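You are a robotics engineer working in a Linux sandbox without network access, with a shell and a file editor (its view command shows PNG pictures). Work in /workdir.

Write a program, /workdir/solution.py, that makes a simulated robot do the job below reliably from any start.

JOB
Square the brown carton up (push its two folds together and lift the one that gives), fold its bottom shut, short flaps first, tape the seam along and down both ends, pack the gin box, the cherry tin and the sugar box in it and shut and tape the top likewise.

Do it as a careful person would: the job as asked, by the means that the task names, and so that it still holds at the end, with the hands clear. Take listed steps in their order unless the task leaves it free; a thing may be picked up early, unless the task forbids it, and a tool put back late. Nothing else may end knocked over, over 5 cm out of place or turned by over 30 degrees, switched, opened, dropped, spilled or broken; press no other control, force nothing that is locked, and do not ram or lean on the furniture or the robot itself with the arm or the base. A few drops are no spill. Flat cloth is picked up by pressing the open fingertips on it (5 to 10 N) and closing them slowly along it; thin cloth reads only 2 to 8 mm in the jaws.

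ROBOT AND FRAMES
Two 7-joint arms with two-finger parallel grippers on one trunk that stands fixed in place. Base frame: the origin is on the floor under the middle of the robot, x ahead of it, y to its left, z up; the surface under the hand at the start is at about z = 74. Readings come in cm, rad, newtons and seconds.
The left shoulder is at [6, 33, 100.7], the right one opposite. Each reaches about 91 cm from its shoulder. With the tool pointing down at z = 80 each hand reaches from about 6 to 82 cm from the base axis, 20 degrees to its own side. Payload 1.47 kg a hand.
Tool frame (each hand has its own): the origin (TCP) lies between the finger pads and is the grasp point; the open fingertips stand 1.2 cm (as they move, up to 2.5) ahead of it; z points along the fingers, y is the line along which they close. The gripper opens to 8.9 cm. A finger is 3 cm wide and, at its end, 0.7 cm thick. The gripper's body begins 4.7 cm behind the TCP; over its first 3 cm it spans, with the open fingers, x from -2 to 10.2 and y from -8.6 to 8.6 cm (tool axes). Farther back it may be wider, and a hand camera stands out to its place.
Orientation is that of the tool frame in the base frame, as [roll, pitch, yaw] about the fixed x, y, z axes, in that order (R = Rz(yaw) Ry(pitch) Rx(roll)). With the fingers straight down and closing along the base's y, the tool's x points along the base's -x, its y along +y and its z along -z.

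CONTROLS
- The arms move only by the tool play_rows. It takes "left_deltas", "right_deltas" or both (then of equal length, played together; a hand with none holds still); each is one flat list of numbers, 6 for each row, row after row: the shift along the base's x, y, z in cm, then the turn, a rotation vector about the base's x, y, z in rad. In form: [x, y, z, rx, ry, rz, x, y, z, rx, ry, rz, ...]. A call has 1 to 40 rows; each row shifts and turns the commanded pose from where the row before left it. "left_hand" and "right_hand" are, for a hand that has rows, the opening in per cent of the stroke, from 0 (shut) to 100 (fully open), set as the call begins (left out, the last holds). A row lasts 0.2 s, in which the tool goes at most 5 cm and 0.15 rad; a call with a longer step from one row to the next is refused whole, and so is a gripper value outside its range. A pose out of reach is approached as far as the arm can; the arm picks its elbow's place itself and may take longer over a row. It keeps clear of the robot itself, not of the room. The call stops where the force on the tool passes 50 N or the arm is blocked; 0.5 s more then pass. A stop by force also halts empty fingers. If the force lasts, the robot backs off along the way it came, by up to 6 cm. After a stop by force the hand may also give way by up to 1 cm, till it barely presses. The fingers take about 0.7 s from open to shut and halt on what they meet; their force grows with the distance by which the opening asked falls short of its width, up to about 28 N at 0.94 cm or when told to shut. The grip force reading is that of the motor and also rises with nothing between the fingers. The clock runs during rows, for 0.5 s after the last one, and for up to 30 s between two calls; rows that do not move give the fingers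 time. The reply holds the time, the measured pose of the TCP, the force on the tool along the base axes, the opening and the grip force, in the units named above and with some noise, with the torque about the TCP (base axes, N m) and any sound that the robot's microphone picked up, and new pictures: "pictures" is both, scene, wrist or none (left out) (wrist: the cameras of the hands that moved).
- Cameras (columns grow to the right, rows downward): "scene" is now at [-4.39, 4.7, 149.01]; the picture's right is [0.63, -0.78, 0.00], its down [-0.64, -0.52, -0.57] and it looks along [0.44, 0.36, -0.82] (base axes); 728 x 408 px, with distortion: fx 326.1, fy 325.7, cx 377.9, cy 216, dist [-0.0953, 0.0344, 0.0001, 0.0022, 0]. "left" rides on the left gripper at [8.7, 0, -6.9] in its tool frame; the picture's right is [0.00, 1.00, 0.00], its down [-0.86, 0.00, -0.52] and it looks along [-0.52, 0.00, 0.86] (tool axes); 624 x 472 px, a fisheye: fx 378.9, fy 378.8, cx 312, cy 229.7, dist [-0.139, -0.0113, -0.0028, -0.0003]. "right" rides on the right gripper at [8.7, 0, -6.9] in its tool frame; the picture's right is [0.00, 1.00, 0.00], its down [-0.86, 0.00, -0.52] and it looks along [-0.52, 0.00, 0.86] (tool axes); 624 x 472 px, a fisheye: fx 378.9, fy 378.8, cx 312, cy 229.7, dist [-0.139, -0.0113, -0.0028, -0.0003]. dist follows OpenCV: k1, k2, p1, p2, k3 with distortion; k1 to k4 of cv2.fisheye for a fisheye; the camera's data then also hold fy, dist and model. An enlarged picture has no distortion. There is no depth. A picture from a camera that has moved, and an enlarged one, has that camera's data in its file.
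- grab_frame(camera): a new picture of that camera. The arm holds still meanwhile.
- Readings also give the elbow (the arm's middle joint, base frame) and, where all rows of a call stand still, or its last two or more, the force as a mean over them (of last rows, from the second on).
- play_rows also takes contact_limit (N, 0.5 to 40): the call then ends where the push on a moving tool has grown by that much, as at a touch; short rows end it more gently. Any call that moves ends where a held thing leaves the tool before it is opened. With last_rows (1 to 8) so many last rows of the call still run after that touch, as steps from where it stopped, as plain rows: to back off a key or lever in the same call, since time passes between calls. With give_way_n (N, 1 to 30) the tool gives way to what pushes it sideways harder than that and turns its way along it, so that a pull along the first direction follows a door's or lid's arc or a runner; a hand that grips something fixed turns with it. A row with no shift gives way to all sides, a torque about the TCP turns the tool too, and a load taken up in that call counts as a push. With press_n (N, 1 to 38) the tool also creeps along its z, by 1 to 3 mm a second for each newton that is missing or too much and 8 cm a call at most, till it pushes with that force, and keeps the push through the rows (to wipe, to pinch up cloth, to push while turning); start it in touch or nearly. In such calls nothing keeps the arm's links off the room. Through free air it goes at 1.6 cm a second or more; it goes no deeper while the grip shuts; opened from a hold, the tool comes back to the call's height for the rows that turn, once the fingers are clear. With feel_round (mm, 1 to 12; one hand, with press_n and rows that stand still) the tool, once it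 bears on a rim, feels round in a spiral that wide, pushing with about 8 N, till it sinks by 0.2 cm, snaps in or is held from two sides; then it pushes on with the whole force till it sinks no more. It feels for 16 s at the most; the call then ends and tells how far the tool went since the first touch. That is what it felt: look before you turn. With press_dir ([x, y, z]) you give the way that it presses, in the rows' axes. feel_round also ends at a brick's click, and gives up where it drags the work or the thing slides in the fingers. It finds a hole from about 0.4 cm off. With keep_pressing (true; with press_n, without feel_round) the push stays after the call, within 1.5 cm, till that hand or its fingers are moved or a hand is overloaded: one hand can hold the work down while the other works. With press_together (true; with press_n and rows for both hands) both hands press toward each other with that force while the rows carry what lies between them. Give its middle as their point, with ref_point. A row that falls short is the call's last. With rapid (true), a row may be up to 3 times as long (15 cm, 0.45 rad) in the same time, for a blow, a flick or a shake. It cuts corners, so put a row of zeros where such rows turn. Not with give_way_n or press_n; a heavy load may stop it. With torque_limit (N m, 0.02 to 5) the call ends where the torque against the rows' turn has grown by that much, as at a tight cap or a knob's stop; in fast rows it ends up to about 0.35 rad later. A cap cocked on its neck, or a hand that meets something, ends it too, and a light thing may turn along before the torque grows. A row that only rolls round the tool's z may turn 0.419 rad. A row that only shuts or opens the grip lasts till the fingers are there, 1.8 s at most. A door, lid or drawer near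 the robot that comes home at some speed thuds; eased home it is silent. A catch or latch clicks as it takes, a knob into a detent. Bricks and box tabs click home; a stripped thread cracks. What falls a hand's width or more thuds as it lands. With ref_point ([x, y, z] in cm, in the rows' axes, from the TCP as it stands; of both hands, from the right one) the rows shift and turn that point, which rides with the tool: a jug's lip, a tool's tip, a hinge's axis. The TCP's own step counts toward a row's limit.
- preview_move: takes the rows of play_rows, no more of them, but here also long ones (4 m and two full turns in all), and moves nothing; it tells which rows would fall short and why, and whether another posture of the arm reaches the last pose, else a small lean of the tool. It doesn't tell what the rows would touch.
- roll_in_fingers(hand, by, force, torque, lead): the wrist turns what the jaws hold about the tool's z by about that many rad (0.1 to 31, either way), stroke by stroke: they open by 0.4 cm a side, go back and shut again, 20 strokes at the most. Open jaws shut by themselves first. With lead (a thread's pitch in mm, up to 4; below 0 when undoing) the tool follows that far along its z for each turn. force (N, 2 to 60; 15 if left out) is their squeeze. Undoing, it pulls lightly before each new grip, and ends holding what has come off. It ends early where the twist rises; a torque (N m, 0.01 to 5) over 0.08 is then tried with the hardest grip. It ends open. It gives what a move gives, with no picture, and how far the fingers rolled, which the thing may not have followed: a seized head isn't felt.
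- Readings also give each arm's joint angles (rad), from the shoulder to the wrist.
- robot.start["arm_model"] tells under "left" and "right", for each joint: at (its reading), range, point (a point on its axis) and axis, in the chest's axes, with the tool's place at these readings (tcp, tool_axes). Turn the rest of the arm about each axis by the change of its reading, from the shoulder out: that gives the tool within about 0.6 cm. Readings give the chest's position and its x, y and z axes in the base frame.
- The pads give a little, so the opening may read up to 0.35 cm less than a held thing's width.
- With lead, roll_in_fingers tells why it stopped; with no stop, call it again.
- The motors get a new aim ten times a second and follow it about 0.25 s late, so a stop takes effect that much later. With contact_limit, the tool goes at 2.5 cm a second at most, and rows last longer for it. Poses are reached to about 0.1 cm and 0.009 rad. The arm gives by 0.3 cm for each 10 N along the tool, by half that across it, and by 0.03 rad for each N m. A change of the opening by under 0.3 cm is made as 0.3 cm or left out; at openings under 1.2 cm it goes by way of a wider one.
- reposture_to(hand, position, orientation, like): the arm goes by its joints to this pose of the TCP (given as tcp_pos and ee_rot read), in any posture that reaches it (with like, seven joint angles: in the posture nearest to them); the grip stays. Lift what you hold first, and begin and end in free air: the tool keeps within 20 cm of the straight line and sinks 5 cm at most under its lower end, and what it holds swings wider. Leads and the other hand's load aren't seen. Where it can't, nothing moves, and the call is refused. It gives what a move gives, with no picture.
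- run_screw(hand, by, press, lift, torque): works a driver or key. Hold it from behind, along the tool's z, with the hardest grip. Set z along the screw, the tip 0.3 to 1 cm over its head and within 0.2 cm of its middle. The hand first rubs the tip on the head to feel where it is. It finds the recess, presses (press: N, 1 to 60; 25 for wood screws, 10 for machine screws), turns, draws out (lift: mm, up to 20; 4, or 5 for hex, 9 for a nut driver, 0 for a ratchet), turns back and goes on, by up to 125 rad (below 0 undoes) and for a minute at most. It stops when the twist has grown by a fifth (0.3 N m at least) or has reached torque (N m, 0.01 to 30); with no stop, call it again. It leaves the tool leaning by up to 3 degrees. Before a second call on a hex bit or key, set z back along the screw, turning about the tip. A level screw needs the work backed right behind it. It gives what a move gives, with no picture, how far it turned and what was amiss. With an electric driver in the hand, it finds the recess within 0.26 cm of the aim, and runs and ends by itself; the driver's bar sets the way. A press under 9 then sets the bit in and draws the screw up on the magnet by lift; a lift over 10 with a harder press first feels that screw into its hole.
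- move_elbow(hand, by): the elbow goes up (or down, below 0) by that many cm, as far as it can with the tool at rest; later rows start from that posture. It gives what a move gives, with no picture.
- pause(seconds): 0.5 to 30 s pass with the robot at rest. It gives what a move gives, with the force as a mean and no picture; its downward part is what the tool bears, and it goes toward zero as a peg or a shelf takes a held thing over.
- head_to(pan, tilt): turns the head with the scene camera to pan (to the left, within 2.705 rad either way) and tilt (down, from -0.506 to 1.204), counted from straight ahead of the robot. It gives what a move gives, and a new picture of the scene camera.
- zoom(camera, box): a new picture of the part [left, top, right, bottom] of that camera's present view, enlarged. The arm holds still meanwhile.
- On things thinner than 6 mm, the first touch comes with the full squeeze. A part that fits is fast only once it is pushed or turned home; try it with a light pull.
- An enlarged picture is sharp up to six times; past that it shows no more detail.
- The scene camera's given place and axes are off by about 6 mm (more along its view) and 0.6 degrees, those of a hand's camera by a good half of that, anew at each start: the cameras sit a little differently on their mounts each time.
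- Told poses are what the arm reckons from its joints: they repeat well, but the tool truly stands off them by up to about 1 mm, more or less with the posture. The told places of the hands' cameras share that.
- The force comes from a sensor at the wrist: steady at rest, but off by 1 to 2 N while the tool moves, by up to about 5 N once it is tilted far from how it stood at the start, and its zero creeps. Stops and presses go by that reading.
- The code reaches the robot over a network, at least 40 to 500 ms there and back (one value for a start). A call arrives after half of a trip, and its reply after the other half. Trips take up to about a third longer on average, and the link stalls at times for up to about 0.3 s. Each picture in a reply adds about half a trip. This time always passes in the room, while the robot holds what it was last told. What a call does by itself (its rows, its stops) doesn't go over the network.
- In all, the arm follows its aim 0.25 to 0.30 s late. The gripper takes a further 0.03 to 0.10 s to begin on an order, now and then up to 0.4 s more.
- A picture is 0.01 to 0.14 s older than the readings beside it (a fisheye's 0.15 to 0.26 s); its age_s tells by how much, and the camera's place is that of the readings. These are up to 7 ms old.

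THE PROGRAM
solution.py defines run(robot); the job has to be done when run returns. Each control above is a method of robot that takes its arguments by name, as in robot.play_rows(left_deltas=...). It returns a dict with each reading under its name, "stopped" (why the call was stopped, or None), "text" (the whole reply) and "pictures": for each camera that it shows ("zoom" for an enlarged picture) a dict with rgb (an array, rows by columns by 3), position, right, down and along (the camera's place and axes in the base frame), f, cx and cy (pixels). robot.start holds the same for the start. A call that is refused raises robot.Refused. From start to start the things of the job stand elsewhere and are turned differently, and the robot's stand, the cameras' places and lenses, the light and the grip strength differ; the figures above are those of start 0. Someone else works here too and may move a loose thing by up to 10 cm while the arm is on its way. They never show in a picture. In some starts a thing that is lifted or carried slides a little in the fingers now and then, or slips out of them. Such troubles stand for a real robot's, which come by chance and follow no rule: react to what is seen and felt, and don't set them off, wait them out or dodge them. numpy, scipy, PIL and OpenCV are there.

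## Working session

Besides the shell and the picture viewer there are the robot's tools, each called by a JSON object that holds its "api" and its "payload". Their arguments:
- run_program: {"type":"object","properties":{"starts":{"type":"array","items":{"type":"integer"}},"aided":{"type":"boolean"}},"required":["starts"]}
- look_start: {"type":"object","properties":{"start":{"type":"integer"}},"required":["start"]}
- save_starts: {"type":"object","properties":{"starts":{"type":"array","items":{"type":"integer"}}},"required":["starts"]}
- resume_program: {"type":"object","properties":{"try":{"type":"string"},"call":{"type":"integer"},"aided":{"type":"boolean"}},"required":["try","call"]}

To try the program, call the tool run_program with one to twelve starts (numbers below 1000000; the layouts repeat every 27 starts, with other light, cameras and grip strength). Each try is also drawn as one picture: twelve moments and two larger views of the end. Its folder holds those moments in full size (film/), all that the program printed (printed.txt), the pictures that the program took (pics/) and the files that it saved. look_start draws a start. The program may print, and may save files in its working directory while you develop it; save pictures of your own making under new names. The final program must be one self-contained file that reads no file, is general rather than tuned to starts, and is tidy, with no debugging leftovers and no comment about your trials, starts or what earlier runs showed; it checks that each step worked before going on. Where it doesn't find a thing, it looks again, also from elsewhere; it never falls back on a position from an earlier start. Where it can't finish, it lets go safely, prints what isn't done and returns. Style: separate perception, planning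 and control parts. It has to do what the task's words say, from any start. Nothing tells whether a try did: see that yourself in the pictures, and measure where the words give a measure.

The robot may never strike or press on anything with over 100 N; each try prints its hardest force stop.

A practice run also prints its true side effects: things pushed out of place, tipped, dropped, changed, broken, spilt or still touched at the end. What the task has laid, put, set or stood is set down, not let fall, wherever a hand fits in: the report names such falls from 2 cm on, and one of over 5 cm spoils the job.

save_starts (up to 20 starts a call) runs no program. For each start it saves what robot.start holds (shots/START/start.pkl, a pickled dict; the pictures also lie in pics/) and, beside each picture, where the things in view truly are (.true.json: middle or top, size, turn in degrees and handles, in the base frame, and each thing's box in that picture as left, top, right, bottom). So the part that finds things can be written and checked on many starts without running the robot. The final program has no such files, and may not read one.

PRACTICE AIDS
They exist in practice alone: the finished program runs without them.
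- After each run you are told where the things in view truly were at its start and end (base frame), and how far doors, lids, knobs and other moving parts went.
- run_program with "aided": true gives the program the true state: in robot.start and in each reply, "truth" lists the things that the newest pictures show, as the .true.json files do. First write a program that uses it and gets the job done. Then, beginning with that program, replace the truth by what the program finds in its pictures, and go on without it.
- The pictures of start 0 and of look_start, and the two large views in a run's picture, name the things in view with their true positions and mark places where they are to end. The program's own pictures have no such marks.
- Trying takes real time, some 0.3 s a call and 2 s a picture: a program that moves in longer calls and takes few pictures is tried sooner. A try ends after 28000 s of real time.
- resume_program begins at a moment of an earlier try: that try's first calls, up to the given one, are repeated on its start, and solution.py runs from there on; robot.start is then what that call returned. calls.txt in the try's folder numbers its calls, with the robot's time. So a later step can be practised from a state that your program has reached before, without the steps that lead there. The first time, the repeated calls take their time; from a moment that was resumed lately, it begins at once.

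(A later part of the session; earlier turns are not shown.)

```bash
cd /workdir; cat src/p3_plan.py
```

```text
# ================================================================ planning: poses of the hands
# A plan is a dict of stages, in their order; a stage gives each hand that moves in it a list of poses.

STROKE = 8.9
SIDES = {'left': 1, 'right': -1}
PARK = {'left': (np.array([23.0, 32.0, 116.0]), frame(-Z, heading(-15))),
        'right': (np.array([23.0, -33.0, 116.0]), frame(-Z, heading(15)))}
STOPS = {hand: [PARK[hand], shifted(PARK[hand], X * 14 - Y * 14 * side), shifted(PARK[hand], X * 24 - Y * 8 * side)]
         for hand, side in SIDES.items()}


def ways_of(plan):
    return {hand: [pose for stage in plan.values() for pose in stage.get(hand, ())]
            for hand in HANDS if any(hand in stage for stage in plan.values())}


def both(pose, values):
    """A stage in which each hand goes through pose(hand, value)."""
    return {hand: [pose(hand, value) for value in values] for hand in HANDS}


def ahead(width):
    """How far the fingertips stand ahead of the TCP."""
    return np.sqrt(30.25 - (width / 2 - 0.87) ** 2) - 3


def hand_points(pose, width):
    """Corners of the fingers, knuckles, body and camera."""
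    knuckle = [np.interp(width, (0, 3.5, 6.3, 8.9), v) for v in ((5.1, 6.7, 7.8, 8.6), (-4, -4.7, -5.6, -6.8))]
    parts = [block((4.6, 10.2, 0), (0, 0, -4.7)), block((7.4, 8.4, 0), (0, 0, -15.5)),
             block((2.3, 3.4, 3.7), (-4.65, 0, -10.15)), block((3.3, 3.6, 3.2), (8.95, 0, -8.1))]
    for side in (1, -1):
        parts += [block((breadth, 1.3, 3), (0, side * (width / 2 + 0.65), ahead(width) - 2.4)) for breadth in (1, 3)]
        parts += [block((3, 0.6, 0), (0, side * (width / 2 + 0.3), ahead(width))),
                  block((1.4, 0, 0), (0, side * knuckle[0], knuckle[1]))]
    return pose[0] + np.vstack(parts) @ pose[1].T


def pointing(spot, hand, lean, pitch):
    """Where the fingers point: down, pitched forward, with the hand leaning out to its own side."""
    return (spot.along * sin(pitch) - Z * cos(pitch)) * cos(lean) - spot.across * SIDES[hand] * sin(lean)


def outward(spot, hand, lean, pitch):
    return frame(pointing(spot, hand, lean, pitch), spot.across * SIDES[hand])


def touch(point, tool, width=0.0, x=0.0, y=0.0):
    """The pose that has the fingertips' place (x, y) at the point."""
    return point - tool @ (x, y, ahead(width)), tool


def stand(point, tool, width=0.0, y=0.0):
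    """The pose that has the fingertips' lower edge at the point's height."""
    return touch(point + Z * 1.5 * abs(tool[2, 0]), tool, width, y=y)


def raised(pose, rise, top):
    """The pose raised by up to rise, toward having the fingers at the height top, and drawn in if it is far out."""
    by = np.clip(top - hand_points(pose, 4)[:, 2].min(), 0, rise)
    return shifted(pose, (Z - X * np.interp(pose[0][0], (48, 58), (0, 0.4))) * by)


@dataclass
class Swing:
    """A move by the joints, from the start pose to the end pose in the posture; margin is the room that it leaves."""
    margin: float
    start: tuple
    end: tuple
    posture: np.ndarray


def plan_swing(arm, pose, now, way, room, obstacles):
    """A swing to the start of the way: straight there if that is clear of the obstacles, else higher up."""
    top, options = TABLE + max(bulk.top for bulk in obstacles) + 6, []
    for rise in (0, 8, 16):
        start, end = raised(pose, rise, top), raised(way[0], rise, top)
        on_rise, q = arm.follow(now[None], [pose, start], room)
        on_way, on_swing, posture = arm.best_posture([end] + way, room, q[0], obstacles)
        lost = max(0.0, min(arm.margin(now[None], room)[0], 1) - on_rise[0])
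        options.append(Swing(min(on_way + 1, on_swing - lost), start, end, posture))
        if options[-1].margin > min(2.0, on_way):
            break
    return max(options, key=lambda swing: swing.margin)


def plan_route(arm, pose, now, way, room, obstacles, stops):
    """One swing to the start of the way or, if that leaves more room, two by way of one of the stops."""
    route = [plan_swing(arm, pose, now, way, room, obstacles)]
    for stop in stops:
        least = min(swing.margin for swing in route)
        if least > 1:
            break
        out = plan_swing(arm, pose, now, [stop], room, obstacles)
        back = plan_swing(arm, stop, out.posture, way, room, obstacles)
        if min(out.margin, back.margin) > least + 0.7:
            route = [out, back]
    return route


def lifted(pose, top):
    """The pose raised straight up till the fingers are at the height top, if they are lower."""
    return shifted(pose, Z * max(0.0, top - hand_points(pose, 4)[:, 2].min()))


def relieved(pose, force):
    """The pose moved a little away from what pushes on it from the side."""
    push = at_height(force, 0)
    return shifted(pose, unit(push) * 2 if np.linalg.norm(push) > 5 else 0)


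def look_pose(points, room, bearing_of_camera, obstacles):
    x, y, _ = np.mean(points, 0)
    height = max(29, 10 + max(bulk.top for bulk in obstacles))
    return np.array([np.clip(x, 35, 55), min(y, room.left - 16), TABLE + height]), frame(-Z, heading(bearing_of_camera))


def plan_slide(spot, target, pitch):
    """Both hands press on the flat carton and slide it to the target."""
    def pose(hand, at, height):
        return stand(at.world((-2, 14 * SIDES[hand], height)), frame(pointing(at, hand, 8, pitch), at.along))
    return dict(over=both(lambda hand, _: pose(hand, spot, 14), [0]),
                near=both(lambda hand, _: pose(hand, spot, 5), [0]),
                down=both(lambda hand, _: pose(hand, spot, 1.4), [0]),
                slide=both(lambda hand, share: pose(hand, spot.toward(target, share), 1.0), (0.25, 0.5, 0.75, 1)),
                up=both(lambda hand, _: pose(hand, target, 14), [0]))


def plan_square(shape, spot, pitch, sink=0.0):
    """The hands push the folds together and the right one lifts its fold. It then bears down on that fold, by sink,
    so that the carton cannot slide, and bends the walls on to their stop, from where they spring back to square."""
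    first = shape.angle

    def left(angle, inward, height=0.0):
        lean = max(10, angle - 54)
        tool = frame(pointing(spot, 'left', lean, 0), spot.along)
        return touch(spot.world((0, FOLD - pushed(first, angle) - inward, 0.05 + 1.2 * sin(lean) + height)), tool, y=0.6)

    def right(angle, inward, height=0.0):
        lean, radius = np.interp(angle, (50, 80), (1, -12)), WALL - sink
        tool = frame(pointing(spot, 'right', lean, 0), spot.along) @ turn(Y, pitch * min(angle / 100, 1))
        hinge = WALL - FOLD - pushed(first, angle)
        fold = spot.world((0, hinge - radius * cos(angle) + inward, 0.7 + radius * sin(angle) + height))
        return touch(fold + tool[:, 2] * 0.85, tool, y=-0.6)

    def open_by(height):
        return dict(left=[left(first, -1.2, height + 14 * sin(first) * (height > 5))], right=[right(first, -1.2, height)])

    def squeeze(angles):
        return dict(left=[left(a, squeezed(a)) for a in angles],
                    right=[right(a, squeezed(a), min(40 - a, 0) / 100) for a in angles])

    return dict(over=open_by(13), near=open_by(4.5), down=open_by(0), push=squeeze([first]),
                lift=squeeze([a for a in (6, 12, 20, 30, 40, 50, 60, 70) if a > first] + [80]),
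                leave=dict(left=[left(80, -2, 1), left(80, -5, 16)]),
                bend=dict(right=[right(a, 0, -0.4) for a in (85, 90, 100, 110, 120, 128, 136)]),
                back=dict(right=[right(a, -1, 1.2 + sink) for a in (125, 112, 100, 90)] + [right(80, -4, 7 + sink)]))


def squeezed(angle):
    """How far each hand aims past its fold."""
    return np.interp(angle, (12, 30, 40, 50, 80), (1.6, 0.8, 0.8, 0.65, 0.15))


def pushed(first, angle):
    """How far the left hand pushes the carton toward the right one while the walls rise from first to the angle."""
    return 11 * (cos(first) - cos(min(angle, 80)))


def squared_spot(shape, spot):
    return Spot(*spot.world((0, FOLD + 1 - pushed(shape.angle, 80) - 12, 0))[:2], spot.yaw)


def plan_tip(shape, spot, target, pitch):
    """Both hands clamp the carton from the sides, tip it a quarter turn forward and set it down at the target."""
    def pose(hand, share, gap_to_wall, lift=0.0):
        at = spot.toward(target, share)
        points = (shape.points - Z * shape.height) @ turn(Y, 90 * share).T
        point = at.world((0, SIDES[hand] * (shape.half[1] + SKIN + gap_to_wall), lift - points[:, 2].min()))
        return touch(point, outward(at, hand, 24, pitch - 90 * share), CLAMP, x=-1.5)
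    return dict(over=both(lambda hand, _: pose(hand, 0, 4, 12), [0]),
                down=both(lambda hand, _: pose(hand, 0, 1.5), [0]),
                clamp=both(lambda hand, _: pose(hand, 0, -0.6), [0]),
                turn=both(lambda hand, share: pose(hand, share, -0.6, 1.5), np.linspace(0, 1, 10)),
                lower=both(lambda hand, _: pose(hand, 1, -0.6, 0.05), [0]),
                release=both(lambda hand, _: pose(hand, 1, 1.0, 0.05), [0]),
                up=both(lambda hand, _: pose(hand, 1, 5, 7), [0]))


CLAMP = 5.0


def on_flap(shape, spot, hand, angle, radius, lift):
    """A point of the flap on the hand's side, with the flap bent inward by the angle; lift is out of its outer face."""
    out = spot.across * SIDES[hand]
    hinge = shape.middle(spot) + out * shape.half[1] + Z * (SHORT_HINGE if shape.half[1] == LONG else LONG_HINGE)
    return hinge + (Z * cos(angle) - out * sin(angle)) * radius + (Z * sin(angle) + out * cos(angle)) * lift


def flap_stages(pose, angles, back):
    """The hands bend their flaps through the angles, let them spring back along their arc and leave."""
    return dict(over=both(lambda hand, a: shifted(pose(hand, a), Z * 5), angles[:1]), down=both(pose, angles[:1]),
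                bend=both(pose, angles[1:]), back=both(pose, back),
                up=both(lambda hand, a: shifted(pose(hand, a), Z * 6), back[-1:]))


def plan_short_flaps(shape, spot, pitch, deepest):
    def pose(hand, angle):
        point = on_flap(shape, spot, hand, angle, 6, 0.2) - spot.along * pitch / 10
        return touch(point, outward(spot, hand, 8.5, pitch), x=-1.1)
    return flap_stages(pose, (-25, 0, 20, 40, 60, 75, 90, deepest - 10, deepest), (deepest - 12, 85, 65))


def plan_long_flaps(shape, spot, pitch):
    def pose(hand, angle):
        tool = outward(spot, hand, 28, pitch)
        if angle < 62:
            return touch(on_flap(shape, spot, hand, angle, 7, SKIN), tool, x=-1.45)
        return touch(on_flap(shape, spot, hand, angle, 4.1, SKIN), tool, x=1.45)
    return flap_stages(pose, (-18, 0, 15, 30, 45, 61.9, 75, 90, 98), (80, 61.9, 45, 30))


def plan_pin(shape, spot):
    """The open left hand spans the gap between the short flaps and holds both down."""
    def stage(*heights):
        return dict(left=[touch(shape.middle(spot) + spot.across * 3.5 + Z * (SHORT_HINGE + height),
                                outward(spot, 'left', 12, 0), STROKE, x=1.45) for height in heights])
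    return dict(over=stage(12), near=stage(3), down=stage(-0.6), up=stage(12))


def plan_long_flap(shape, spot, hand, pitch, sink=0.0):
    """One hand takes a long flap round by its edge. It bears down on it, by sink, so that the carton cannot slide."""
    def pose(angle, height=0.0):
        tool = outward(spot, hand, np.interp(angle, (0, 62), (10, 28)), pitch)
        radius, place = (FLAP, 0) if angle < 62 else (6.5, 1.45)
        point = on_flap(shape, spot, hand, angle, radius, SKIN) - spot.along * 7
        return touch(point + Z * (height - sink * np.interp(angle, (15, 60), (1, 0))), tool, x=place)
    return dict(over={hand: [pose(0, 4)]}, down={hand: [pose(0, 0.2)]},
                bend={hand: [pose(angle) for angle in (10, 20, 30, 40, 50, 60, 75, 91)]},
                back={hand: [pose(75), pose(60, 0.3), pose(45, 0.8)]}, up={hand: [pose(45, 6)]})


def plan_turn(shape, spot, target, pitch):
    """The right hand pinches the flap that is to end on the right and turns the carton to the target."""
    def pose(share, lift):
        at = spot.toward(target, share)
        tool = frame(pointing(at, 'right', 0, pitch), at.along)
        return touch(on_flap(shape, at, 'right', 0, FLAP - 2.4, 0) + Z * lift, tool)
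    return dict(over=dict(right=[pose(0, 6)]), down=dict(right=[pose(0, 0)]),
                turn=dict(right=[pose(share, 0.5) for share in np.linspace(0, 1, 9)] + [pose(1, 0)]),
                up=dict(right=[pose(1, 6)]))


def plan_hold(shape, spot, pitch):
    """The left hand holds both long flaps down at the near end; later, the carton beside the seam."""
    def seam(height, width):
        tool = frame(pointing(spot, 'left', 0, pitch), spot.along)
        return stand(spot.world((-9.7, 0, shape.top + height)), tool, width)

    def side(height):
        tool = frame(pointing(spot, 'left', 27, pitch / 2), spot.along)
        return stand(spot.world((-1, 6.2, shape.top + height)), tool, y=-0.6)
    return dict(over=dict(left=[seam(9, 6)]), down=dict(left=[seam(5.5, 6), seam(2, 6)]), shut=dict(left=[seam(0, 4)]),
                lift=dict(left=[seam(3, 4)]), aside=dict(left=[side(3), side(0.6)]), up=dict(left=[side(8)]))


GRASP, GRASP_AXES = np.array([4.4, 0, -0.2]), frame((1, 0, -1), (1, 0, 1))    # the hand, from the gun's handle
GUN_LOAD = Load([(((13, 2.6, 0) - GRASP) @ GRASP_AXES, 5.5), (((22, -2.5, 0) - GRASP) @ GRASP_AXES, 3.5)], Z @ GRASP_AXES)
ROLLER, ROLLER_RADIUS = np.array([23.6, -3.3, 0.3]), 1.1


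def gun_axes(spot, lean):
    """The gun nose down over the seam, with its handle leaning toward the robot."""
    nose = spot.along * sin(lean) - Z * cos(lean)
    return np.column_stack([nose, np.cross(nose, spot.across), -spot.across])


def gun_give(axes):
    """How far the roller gives way (cm) for each newton on it."""
    return axes @ np.diag([0.03, 0.22, 0.22]) @ axes.T


def gun_pose(roller, axes):
    """The hand's pose that has the roller at its place; a leaning gun sags under its own weight."""
    sag = -0.7 * axes[2, 1] * axes[:, 1]
    return roller - sag + axes @ (GRASP - ROLLER), axes @ GRASP_AXES


@dataclass
class Mark:
    """A place on the roller's way: the card's point and normal, the gun's axes and how hard it presses."""
    point: np.ndarray
    normal: np.ndarray
    axes: np.ndarray
    force: float

    def hovering(self, off, by=np.zeros(3)):
        return gun_pose(self.point + self.normal * (ROLLER_RADIUS + off) + by, self.axes)

    def pressing(self, error):
        return self.hovering(0, error - gun_give(self.axes) @ self.normal * self.force)


def seam_track(shape, spot):
    """The roller's way up the far wall, along the seam and down the near wall, where the gun tilts to cut."""
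    end = LONG + SKIN

    def mark(along, depth, slope, lean, force):
        return Mark(spot.world((along, 0, shape.top - depth)), spot.along * cos(slope) + Z * sin(slope),
                    gun_axes(spot, lean), force)
    return dict(far_wall=[mark(end, depth, 0, 7, 4.3) for depth in (5.4, 3, 0.7)],
                far_edge=[mark(end, 0.3, 0, 7, 4.3), mark(end - 0.25, 0.2, 30, 8, 4.5), mark(end - 0.25, 0.15, 60, 10, 5)],
                start=[mark(end - 0.6, 0, 90, 12, 7), mark(9.5, 0, 90, 12, 8), mark(6.5, 0, 90, 12, 8)],
                seam=[mark(3, 0, 90, 20, 6), mark(-2, 0, 90, 32, 5.5), mark(-7, 0, 90, 44, 5), mark(1 - end, 0, 90, 50, 5)],
                near_edge=[mark(0.6 - end, 0, 105, 50, 5), mark(-0.15 - end, 0.6, 110, 50, 4.5),
                           mark(-0.2 - end, 0.75, 135, 50, 4.3), mark(-0.15 - end, 0.8, 160, 50, 4.3)],
                near_wall=[mark(-end, depth, 180, 50, 4.3) for depth in (1.1, 2.4, 3.9, 5.4)],
                cut=[mark(-end, 5.2, 180, lean, 3.2) for lean in (45, 42, 39, 36, 33)]
                + [mark(-end, 4.6, 180, lean, 4.3) for lean in (42, 37, 32, 28)])


def plan_gun(gun, room):
    """The right hand takes the tape gun up, or lays it down."""
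    def stage(*heights):
        axes = np.column_stack([gun.along, gun.across, Z]) @ GRASP_AXES
        return dict(right=[(gun.world(GRASP + Z * (2.9 + height)), axes) for height in heights])
    high = shifted(stage(22)['right'][0], X * min(0, room.back - 20 - gun.world(GRASP)[0]))
    return dict(over=dict(right=[high] + stage(10)['right']), near=stage(6), down=stage(0.7),
                up=dict(right=stage(3, 10)['right'] + [high]))


def plan_tape(shape, spot):
    """The right hand carries the tape gun over the carton, from beside it and back to there."""
    track = seam_track(shape, spot)
    first, last, aside = track['far_wall'][0], track['cut'][2], spot.across * -15
    beside = first.point - first.normal * 3 + aside + Z * 12
    stages = dict(slanted=[gun_pose(beside, track['near_wall'][0].axes)], upright=[gun_pose(beside, first.axes)],
                  above=[first.hovering(2, Z * 8)], enter=[first.hovering(1.5, Z * 4), first.hovering(1.0)],
                  tape=[mark.hovering(0) for mark in (track['start'][0], *track['seam'][::3], track['near_wall'][-1], last)],
                  leave=[last.hovering(2.5), last.hovering(2.5, Z * 11), last.hovering(-10, aside + Z * 12)])
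    return {name: dict(right=way) for name, way in stages.items()}


def hand_at_gun(gun):
    return Bulk(Spot(*gun.world((-3, 0, 0))[:2], gun.yaw), (12, 6.5), 30)


def tape_targets(room, things):
    """Places for taping, the likeliest first: far from the robot the seam has to point at the right shoulder's side."""
    obstacles = bulks(things) + [hand_at_gun(things[GUN])]
    x = max(room.front + 11.5, min(50, room.back - 20))
    y, yaw = np.interp(x, (42, 54, 62), (10, 4, -4)), (51 - x) * 1.2
    targets = [Spot(x, y + dy, yaw + swing) for dy in (0, -3, 3, -6, 6, 9, 12) for swing in (0, -8, 8)]
    return [t for t in targets if clearance(t.world(footprint(LONG, SHORT)), obstacles) > 3] or targets


def footprint(along, across):
    return np.array([(x, y, 0.5) for x in np.linspace(-along, along, 14) for y in np.linspace(-across, across, 21)])


def flat_target(spot, room, obstacles):
    """Where the flat carton has to lie for the hands to have room at its folds."""
    rim = footprint(13.1, FOLD)
    origin = Spot(0, 0, 0)
    down = plan_square(FLAT, origin, 0)['down']
    hands = origin.local(np.vstack([hand_points(down['left'][0], 0), hand_points(down['right'][0], 0)]))
    room_now = min(clearance(spot.world(rim), obstacles), 1.0)
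    best_x = max(room.front + 8, min(48, room.back - 18))

    def worth(target):
        way = min(clearance(spot.toward(target, share).world(rim), obstacles) for share in (0.25, 0.5, 0.75, 1))
        return (min(clearance(target.world(hands), obstacles), 2) + 5 * min(way - room_now, 0)
                - 0.1 * max(abs(target.x - best_x) - 3, 0) - 0.03 * max(abs(target.yaw) - 8, 0)
                - 0.01 * target.distance(spot) - 0.2 * (target is not spot))

    return max([spot] + [Spot(x, spot.y + dy, spot.yaw * share) for x in np.linspace(spot.x, best_x, 4)
                         for dy in range(-8, 9) for share in (1, 0.6, 0.3, 0)], key=worth)


# How each good is held: how far off its middle, and how far the hand leans toward its camera.
HOLDS = {'gin box': (-1.4, 0), 'cherry tin': (0, 22), 'sugar box': (1.5, 0)}
# Their places on the carton's floor (along, across, bearing of the camera), in the order of packing.
# The hand fits between the carton's walls only aslant, which sets this pattern.
SLOTS = {'gin box': (-0.9, 0.7, 228), 'cherry tin': (-7.75, 2.25, -36), 'sugar box': (6.6, -2.6, 135)}
MIRRORS = (-1, 1), (-1, -1), (1, 1), (1, -1)    # the ways round in which it can lie
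GRIPS = {GUN: 2.2, **{name: size[1] for name, size in GOODS.items()}}    # the opening that each thing reads
REACHES = {None: 3, GUN: 20, **dict.fromkeys(GOODS, 5)}                  # and how far down from the fingers it may reach
FLOOR, CARRY = 0.72, 23.5    # heights over the table: the carton's floor, and the foot of a good on its way in


def hold_pose(name, spot, height=0.0):
    """The left hand round a good, with its camera toward the spot's x."""
    offset, lean = HOLDS[name]
    tool = frame(-Z * cos(lean) - spot.along * sin(lean), spot.along)
    return touch(spot.world((offset, 0, 1.6 + sin(lean) + height)) + tool[:, 2] * 0.7, tool, GOODS[name][1])


def grasps(name, spot, obstacles, needed):
    """The ways round in which the open hand has the needed room at a good, the handiest first."""
    length, width, _ = GOODS[name]
    yaws = range(-150, 180, 20) if length == width else (spot.yaw, spot.yaw + 180)
    spots = [Spot(spot.x, spot.y, wrap(yaw)) for yaw in sorted(yaws, key=lambda yaw: abs(wrap(yaw + 60)))]
    return [s for s in spots if clearance(hand_points(hold_pose(name, s), width + 1.5), obstacles) > needed]


def plan_pick(name, grasp):
    high = hold_pose(name, Spot(min(grasp.x, 60), grasp.y - 2, grasp.yaw), CARRY)
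    return dict(over=dict(left=[high, hold_pose(name, grasp, 9)]), near=dict(left=[hold_pose(name, grasp, 4.2)]),
                down=dict(left=[hold_pose(name, grasp)]), up=dict(left=[hold_pose(name, grasp, 9), high]))


def slot(name, spot, mirror):
    along, across, camera = SLOTS[name]
    flip = np.array([*mirror, 0])
    return Spot(*spot.world(flip * (along, across, 0))[:2], spot.yaw + bearing(flip * heading(camera)))


def plan_place(name, spot, mirror):
    """A good goes in a little nearer to the middle than its place, and moves over just above the other goods."""
    place = slot(name, spot, mirror)
    entry = Spot(*(place.foot - spot.along * 0.12 * spot.local(place.foot)[0])[:2], place.yaw)

    def stage(*stops):
        return dict(left=[hold_pose(name, at, height) for at, height in stops])
    return dict(over=stage((entry, CARRY)), near=stage((entry, 19.5)),
                down=stage((entry, 7), (place, 5.2), (place, FLOOR - 0.1)), up=stage((place, CARRY)))


def plan_drag(name, spot, target, lean, pitch):
    """The left hand, with its slim side toward the window, presses on a good and slides it to the target."""
    tool = frame(pointing(Spot(0, 0, 0), 'right', lean, pitch), -Y)
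    corner = -np.sign(tool[2, :2]) * (1.45, 0.5)

    def pose(share, height):
        return touch(spot.toward(target, share).foot + Z * (GOODS[name][2] + height), tool, x=corner[0], y=corner[1])
    shares = np.linspace(0, 1, 2 + int(spot.distance(target) / 6))[1:]
    return dict(over=dict(left=[shifted(pose(0, 20), X * min(0, 64 - spot.x) - Y * 3), backed(pose(0, 3), 6)]),
                near=dict(left=[pose(0, 3)]), down=dict(left=[pose(0, 0.4)]),
                slide=dict(left=[pose(share, 0) for share in shares]), up=dict(left=[pose(1, 8), pose(1, 20)]))


def drag_targets(name, spot, room, obstacles):
    """The places in easy reach to which a good can slide in a straight line, the nearest first."""
    length, width, _ = GOODS[name]
    rim = drum(width / 2, 0, Z) if length == width else footprint(length / 2, width / 2)
    needed = min(clearance(spot.world(rim), obstacles) - 0.1, 0.8)
    targets = [Spot(x, y, spot.yaw) for x in np.arange(room.front + 6, 75, 2.0) for y in room.left - np.arange(10, 30, 2.0)]
    for target in sorted(targets, key=spot.distance):
        way = np.vstack([spot.toward(target, share).world(rim) for share in np.linspace(0.1, 1, 10)])
        if spot.distance(target) > 3 and clearance(way, obstacles) > needed:
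            hand = hand_points(plan_drag(name, spot, target, 14, 16)['slide']['left'][-1], 0)
            if clearance(hand, obstacles) > 0.5:
                yield target


def clear_target(x, y, half, obstacles):
    """The place nearest to (x, y), along y, where the carton leaves the hands room beside it."""
    targets = [Spot(x, y + dy, 0) for dy in (0, 3, -3, 6, -6, 9, -9)]
    return max(targets, key=lambda target: min(clearance(target.world(footprint(*half)), obstacles), 5))


def folding_target(room, obstacles):
    return clear_target(max(room.front + 9, 46), room.left - 46, (SHORT, LONG), obstacles)


def packing_target(room, obstacles):
    return clear_target(max(room.front + 10, min(46, room.back - 21)), room.left - 42, (LONG, SHORT), obstacles)
```

```bash
cd /workdir; sed -n 1,330p src/p5_job.py
```

```text
# ================================================================ the job

class Job:
    """The steps of the job. Each can be begun anew after a Trouble."""

    def __init__(self, robot):
        self.hands, self.eyes = Hands(robot), Eyes(robot)
        self.shape, self.spot = FLAT, None    # the carton
        self.things = {}                      # where the goods and the tape gun lie, or were taken from
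        self.packed, self.mirror = [], None   # the goods in the carton, and which way round their pattern lies
        self.gun_home = None                  # where the tape gun has to go back to

    @property
    def room(self):
        return self.hands.room

    # ---- getting about

    def obstacles(self):
        """What an arm has to stay out of when it swings: the low things on the table, and the carton."""
        out = [Bulk(Spot(self.room.front + 45, 0, 0), (50, 200), 6)]
        if self.spot is not None:
            size = np.abs(self.shape.points).max(0)
            out.append(Bulk(self.spot, size[:2], size[2]))
        return out

    def swing(self, hand, way):
        self.hands.swing(hand, way, self.obstacles())

    def park(self, *hands):
        for hand in hands or HANDS:
            if gap(self.hands.aim[hand], PARK[hand])[0] > 2 and self.hands.holds(hand) != GUN:
                self.swing(hand, [PARK[hand]])

    def choose(self, plan, choices):
        """The first choice whose plan leaves the arms enough room, or else the one that leaves most."""
        margins = []
        for choice in choices:
            margins.append(self.hands.margin(ways_of(plan(choice))))
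            if margins[-1] > 3:
                break
        log('choose', np.array(margins))
        return choices[int(np.argmax(margins))]

    def approach(self, plan, choices):
        """Brings the hands to the start of the best plan(choice), for where the carton is then; gives the choice."""
        for _ in range(3):
            choice = self.choose(plan, choices)
            ways = ways_of(plan(choice))
            for hand in HANDS:
                if hand not in ways:
                    self.park(hand)
            for hand, way in ways.items():
                self.swing(hand, way)
            expected = self.spot
            self.find_carton()
            start = {hand: way[:1] for hand, way in ways_of(plan(choice)).items()}
            off = max(gap(self.hands.aim[hand], way[0])[0] for hand, way in start.items())
            if off < 4 and abs(self.spot.yaw - expected.yaw) < 10:
                if off > 0.6:
                    self.hands.move(start)
                return choice
        raise Trouble('the carton does not stay in its place')

    def withdraw(self):
        """Lets go of the carton and takes the hands clear of it."""
        hands = self.hands
        top = TABLE + max(bulk.top for bulk in self.obstacles())
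        for hand in HANDS:
            if not hands.holds(hand) and hands.width(hand) < 1:
                hands.grip(hand, 2)
        hands.move({hand: [relieved(hands.aim[hand], hands.force(hand))] for hand in HANDS})
        with suppress(Trouble):
            hands.ease({hand: [lifted(hands.aim[hand], top + REACHES[hands.holds(hand)])] for hand in HANDS}, 20)
        self.park()

    def let_go(self):
        """Sets down whatever the hands hold and takes them away."""
        for action in (self.withdraw, self.put_good_back, self.put_gun_back, self.park):
            try:
                action()
            except Trouble as trouble:
                print(f'While letting go: {trouble}.')

    # ---- looking

    def look(self, candidates, reach=11, swing=30):
        """How well each (shape, spot) fits, near that spot, to what the head camera sees."""
        points = np.vstack([spot.world(shape.points) for shape, spot in candidates])
        view = self.eyes.head(block(np.ptp(points, axis=0) + (2 * reach, 2 * reach, 0), (points.min(0) + points.max(0)) / 2))
        return [fit(view, shape, spot, reach, swing, self.hands.balls()) for shape, spot in candidates]

    def look_at_table(self):
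        return self.eyes.head(block((66, 100, 6), (self.room.front + 23, self.room.left - 43, TABLE + 3)))

    def find_carton(self):
        """Looks where the carton is. If the arms hide much of it, that serves only to see that it is still there."""
        [match] = self.look([(self.shape, self.spot)])
        check(self, match)
        if match.hidden > 0.2 and match.kept > 0.85:
            return
        if match.hidden > 0.2 or match.quality < 0.75:
            self.park()
            [match] = self.look([(self.shape, self.spot)], 20, 80)
            check(self, match)
        if match.quality < 0.6:
            self.eyes.turn_head()
            raise Trouble('the carton is not to be seen in the shape that it should have')
        self.spot = match.spot

    def stand_back(self):
        """Takes the hands away, for a clear look at the carton."""
        self.park()
        self.find_carton()

    def identify(self, candidates):
        """Takes the carton to have that one of the (shape, spot) candidates which explains the picture best."""
        matches = self.look(candidates)
        best = int(np.argmax([match.cover * (1 + match.quality) for match in matches]))
        log('identify', best, matches[best].spot, np.array([m.quality for m in matches]), np.array([m.cover / matches[best].cover for m in matches]))
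        self.shape, near = candidates[best]
        self.spot = matches[best].spot if matches[best].quality > 0.75 else near

    def confirm(self, after, target):
        """Makes sure that the carton has taken on the shape after, near the target."""
        self.identify([(after, target), (self.shape, self.spot)])
        if self.shape is not after:
            raise Trouble('the carton has stayed as it was')

    def look_round(self):
        """Takes note of things that have been moved."""
        view = self.look_at_table()
        for name, spot in self.things.items():
            match = fit(view, SHAPES[name], spot, 12, 45)
            if match.quality > 0.8 and match.spot.distance(spot) > 1:
                log('MOVED', name, spot, match.spot, match.quality)
                self.things[name] = match.spot

    def views_for(self, name):
        """Views in which to search for a thing: from the head, then from above the likeliest places."""
        self.park()
        yield self.look_at_table()
        hand = 'right' if name == GUN else 'left'
        for spot in (self.things[name], self.spot):
            self.swing(hand, [look_pose([spot.foot], self.room, -90 * SIDES[hand], self.obstacles())])
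            self.hands.grip(hand, STROKE)
            yield self.eyes.wrist(hand)

    def find(self, name):
        """Searches for a thing that is not where it was."""
        for view in self.views_for(name):
            match = find_thing(view, name, self.room, 16)
            log('find', name, match.spot, match.quality)
            if match.quality > 0.65:
                self.things[name] = match.spot
                return
        raise Trouble(f'the {name} is not to be seen')

    def sight(self, hand, name):
        """Looks at a thing from the hand that hovers over it. True if it still lies about where it was thought to."""
        expected = self.things[name]
        match = fit(self.eyes.wrist(hand), SHAPES[name], expected, 3, 12)
        log('sight', name, expected, match.spot, match.quality, match.hidden)
        if match.quality < 0.55 or match.hidden > 0.3 or match.spot.distance(expected) > 3.5:
            self.find(name)
            return False
        self.things[name] = match.spot
        return match.spot.distance(expected) < 1.5

    def find_all(self):
        """Finds the table, the flat carton, the goods and the tape gun with the head camera."""
        room = self.hands.room = find_room(self.eyes.head())
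        self.eyes.front = room.front
        view = self.look_at_table()
        for name in SHAPES:
            match = find_thing(view, name, room)
            if match.quality < 0.55:
                raise Trouble(f'the {name} is not to be seen')
            self.things[name] = match.spot
        near = search(view, FLAT, (room.front - 8, room.back), (room.left - 80, room.left - 10))
        self.spot = fit(view, FLAT, near, 6, 45).spot
        return [('scene', view, name, middle_of(name, spot)) for name, spot in self.things.items()]

    def survey(self):
        """Finds everything, and sets the cameras right by seeing the same things from several sides."""
        self.park()
        self.eyes.fix = dict.fromkeys(self.eyes.fix, np.zeros(6))
        self.eyes.turn_head()
        sightings, first = self.find_all(), dict(self.things)
        for hand, names in (('left', GOODS), ('right', [GUN])):
            for camera_side in (90, -90):
                points = [middle_of(name, first[name]) for name in names]
                self.swing(hand, [look_pose(points, self.room, camera_side, self.obstacles())])
                self.hands.grip(hand, STROKE)
                view = self.eyes.wrist(hand)
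                for name in names:
                    match = fit(view, SHAPES[name], first[name], 5, 10)
                    if match.quality > 0.8:
                        sightings.append((hand, view, name, middle_of(name, match.spot)))
            self.park(hand)
        sightings += self.find_all()
        if any(first[name].distance(spot) > 1 for name, spot in self.things.items()):
            raise Trouble('something was moved while the cameras were being set')
        log('sightings', len(sightings))
        self.eyes.fix = calibrate(sightings)
        self.find_all()
        check_all(self)

    # ---- making up the carton

    def slide_flat(self):
        """Slides the flat carton to where the hands have room at its folds."""
        hands = self.hands
        for _ in range(2):
            target = flat_target(self.spot, self.room, bulks(self.things))
            log('flat', self.spot, target)
            if target is self.spot:
                return
            planned_from = self.spot
            pitch = self.approach(lambda pitch: plan_slide(self.spot, target, pitch), (0, 10, 20))
            if self.spot.distance(planned_from) < 2:
                plan = plan_slide(self.spot, target, pitch)
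                hands.move(plan['near'], grip=dict(left=0, right=0))
                hands.ease(plan['down'])
                hands.drag(plan['slide'], 6)
                hands.move(plan['up'])
                self.spot = target
                self.find_carton()
            self.look_round()

    def raise_walls(self, pitch):
        hands, plan = self.hands, plan_square(self.shape, self.spot, pitch)
        hands.move(plan['near'], grip=dict(left=0, right=0))
        hands.ease(plan['down'])
        zero = hands.forces()
        hands.move(plan['push'], step=0.5)
        show(hands, 'push')
        if hands.squeeze(self.spot.across, zero) < 6 * squeezed(self.shape.angle):
            raise Trouble('the folds are not between the hands')
        hands.move(plan['lift'], step=1.0)
        show(hands, 'lift'); truth(hands)
        plan = plan_square(self.shape, self.spot, pitch, hands.press(['right'], -Z, 14, 4.0, zero)['right'])
        show(hands, 'pressed'); truth(hands)
        hands.move(plan['leave'], step=2.0)
        show(hands, 'leave'); truth(hands)
        hands.move(plan['bend'], step=1.0)
        show(hands, 'bend'); truth(hands)
        if (hands.force('right') - zero['right'])[2] < 5:
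            raise Trouble('the fold has slipped from the finger')
        hands.wait(6)
        hands.move(plan['back'], step=2)

    def square(self):
        if self.shape is FLAT:
            self.slide_flat()
        planned_from = self.spot
        pitch = self.approach(lambda pitch: plan_square(self.shape, self.spot, pitch), (0, 6, 12, 18))
        if self.spot.distance(planned_from) > 2:
            raise Trouble('the carton was moved')
        try:
            self.raise_walls(pitch)
            self.confirm(Carton(LYING, OPEN, OPEN), squared_spot(self.shape, self.spot))
        except Trouble:
            self.withdraw()
            self.identify([(shape, self.spot) for shape in [FLAT, *map(Sleeve, range(6, 79, 3))]])
            raise

    def tip(self, after, target):
        """Tips the carton a quarter turn forward; after is its shape then."""
        hands = self.hands
        pitch = self.approach(lambda pitch: plan_tip(self.shape, self.spot, target, pitch), (60, 70, 50, 42, 34, 26, 78, 18))
        plan = plan_tip(self.shape, self.spot, target, pitch)
        hands.ease(plan['down'], grip=dict(left=CLAMP, right=CLAMP))
        zero = hands.forces()
        hands.move(plan['clamp'], step=0.5)
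        show(hands, 'clamp')
        if hands.squeeze(self.spot.across, zero) < 4:
            raise Trouble('the carton is not between the hands')
        try:
            hands.move(plan['turn'], step=2, turn_step=0.1, carrying=True)
            hands.move(plan['lower'], step=0.5)
            show(hands, 'lower')
            if hands.squeeze(target.across, zero) < 3:
                raise Trouble('it has slipped from between the hands')
            hands.move(plan['release'], step=0.6)
            hands.move(plan['up'])
        except Trouble as trouble:
            print(f'While tipping the carton: {trouble}.')
            self.withdraw()
            self.confirm(after, target)
        else:
            self.shape, self.spot = after, target
            self.find_carton()

    def stand_up(self):
        self.look_round()
        self.tip(Carton(CROSSWISE, OPEN, OPEN), folding_target(self.room, bulks(self.things)))

    def bend_flaps(self, plan_for, dwell, flaps):
        """Both hands bend a pair of flaps at once."""
        hands = self.hands
        plan = plan_for(self.approach(plan_for, (0, 5, 10)))
        hands.ease(plan['down'], grip=dict(left=0, right=0))
        zero = hands.forces()
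        hands.ease(plan['bend'], 25, step=0.9)
        show(hands, 'bent'); truth(hands)
        if min(hands.force(hand)[2] - zero[hand][2] for hand in HANDS) < 1.5:
            raise Trouble('a flap was missed')
        hands.wait(dwell)
        hands.move(plan['back'], step=1.5)
        hands.move(plan['up'])
        self.shape = self.shape.with_flaps(flaps)

    def fold_short_flaps(self):
        """Bends them well past level, as far as the goods allow, since they spring back."""
        deepest = 112 if self.packed else 130
        self.bend_flaps(lambda pitch: plan_short_flaps(self.shape, self.spot, pitch, deepest), 4, SHORTS_FOLDED)

    def fold_long_flaps(self):
        self.bend_flaps(lambda pitch: plan_long_flaps(self.shape, self.spot, pitch), 0.5, FOLDED)

    def fold_long_flap(self, hand):
        """Folds one long flap of the full carton; under the first, the other hand holds the short flaps down."""
        hands, first = self.hands, hand == 'right'
        self.stand_back()

        def plan_for(pitch):
            plan = plan_long_flap(self.shape, self.spot, hand, pitch)
            return {**plan, 'pin': ways_of(plan_pin(self.shape, self.spot))} if first else plan
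        pitch = self.approach(plan_for, (12, 20, 4))
```

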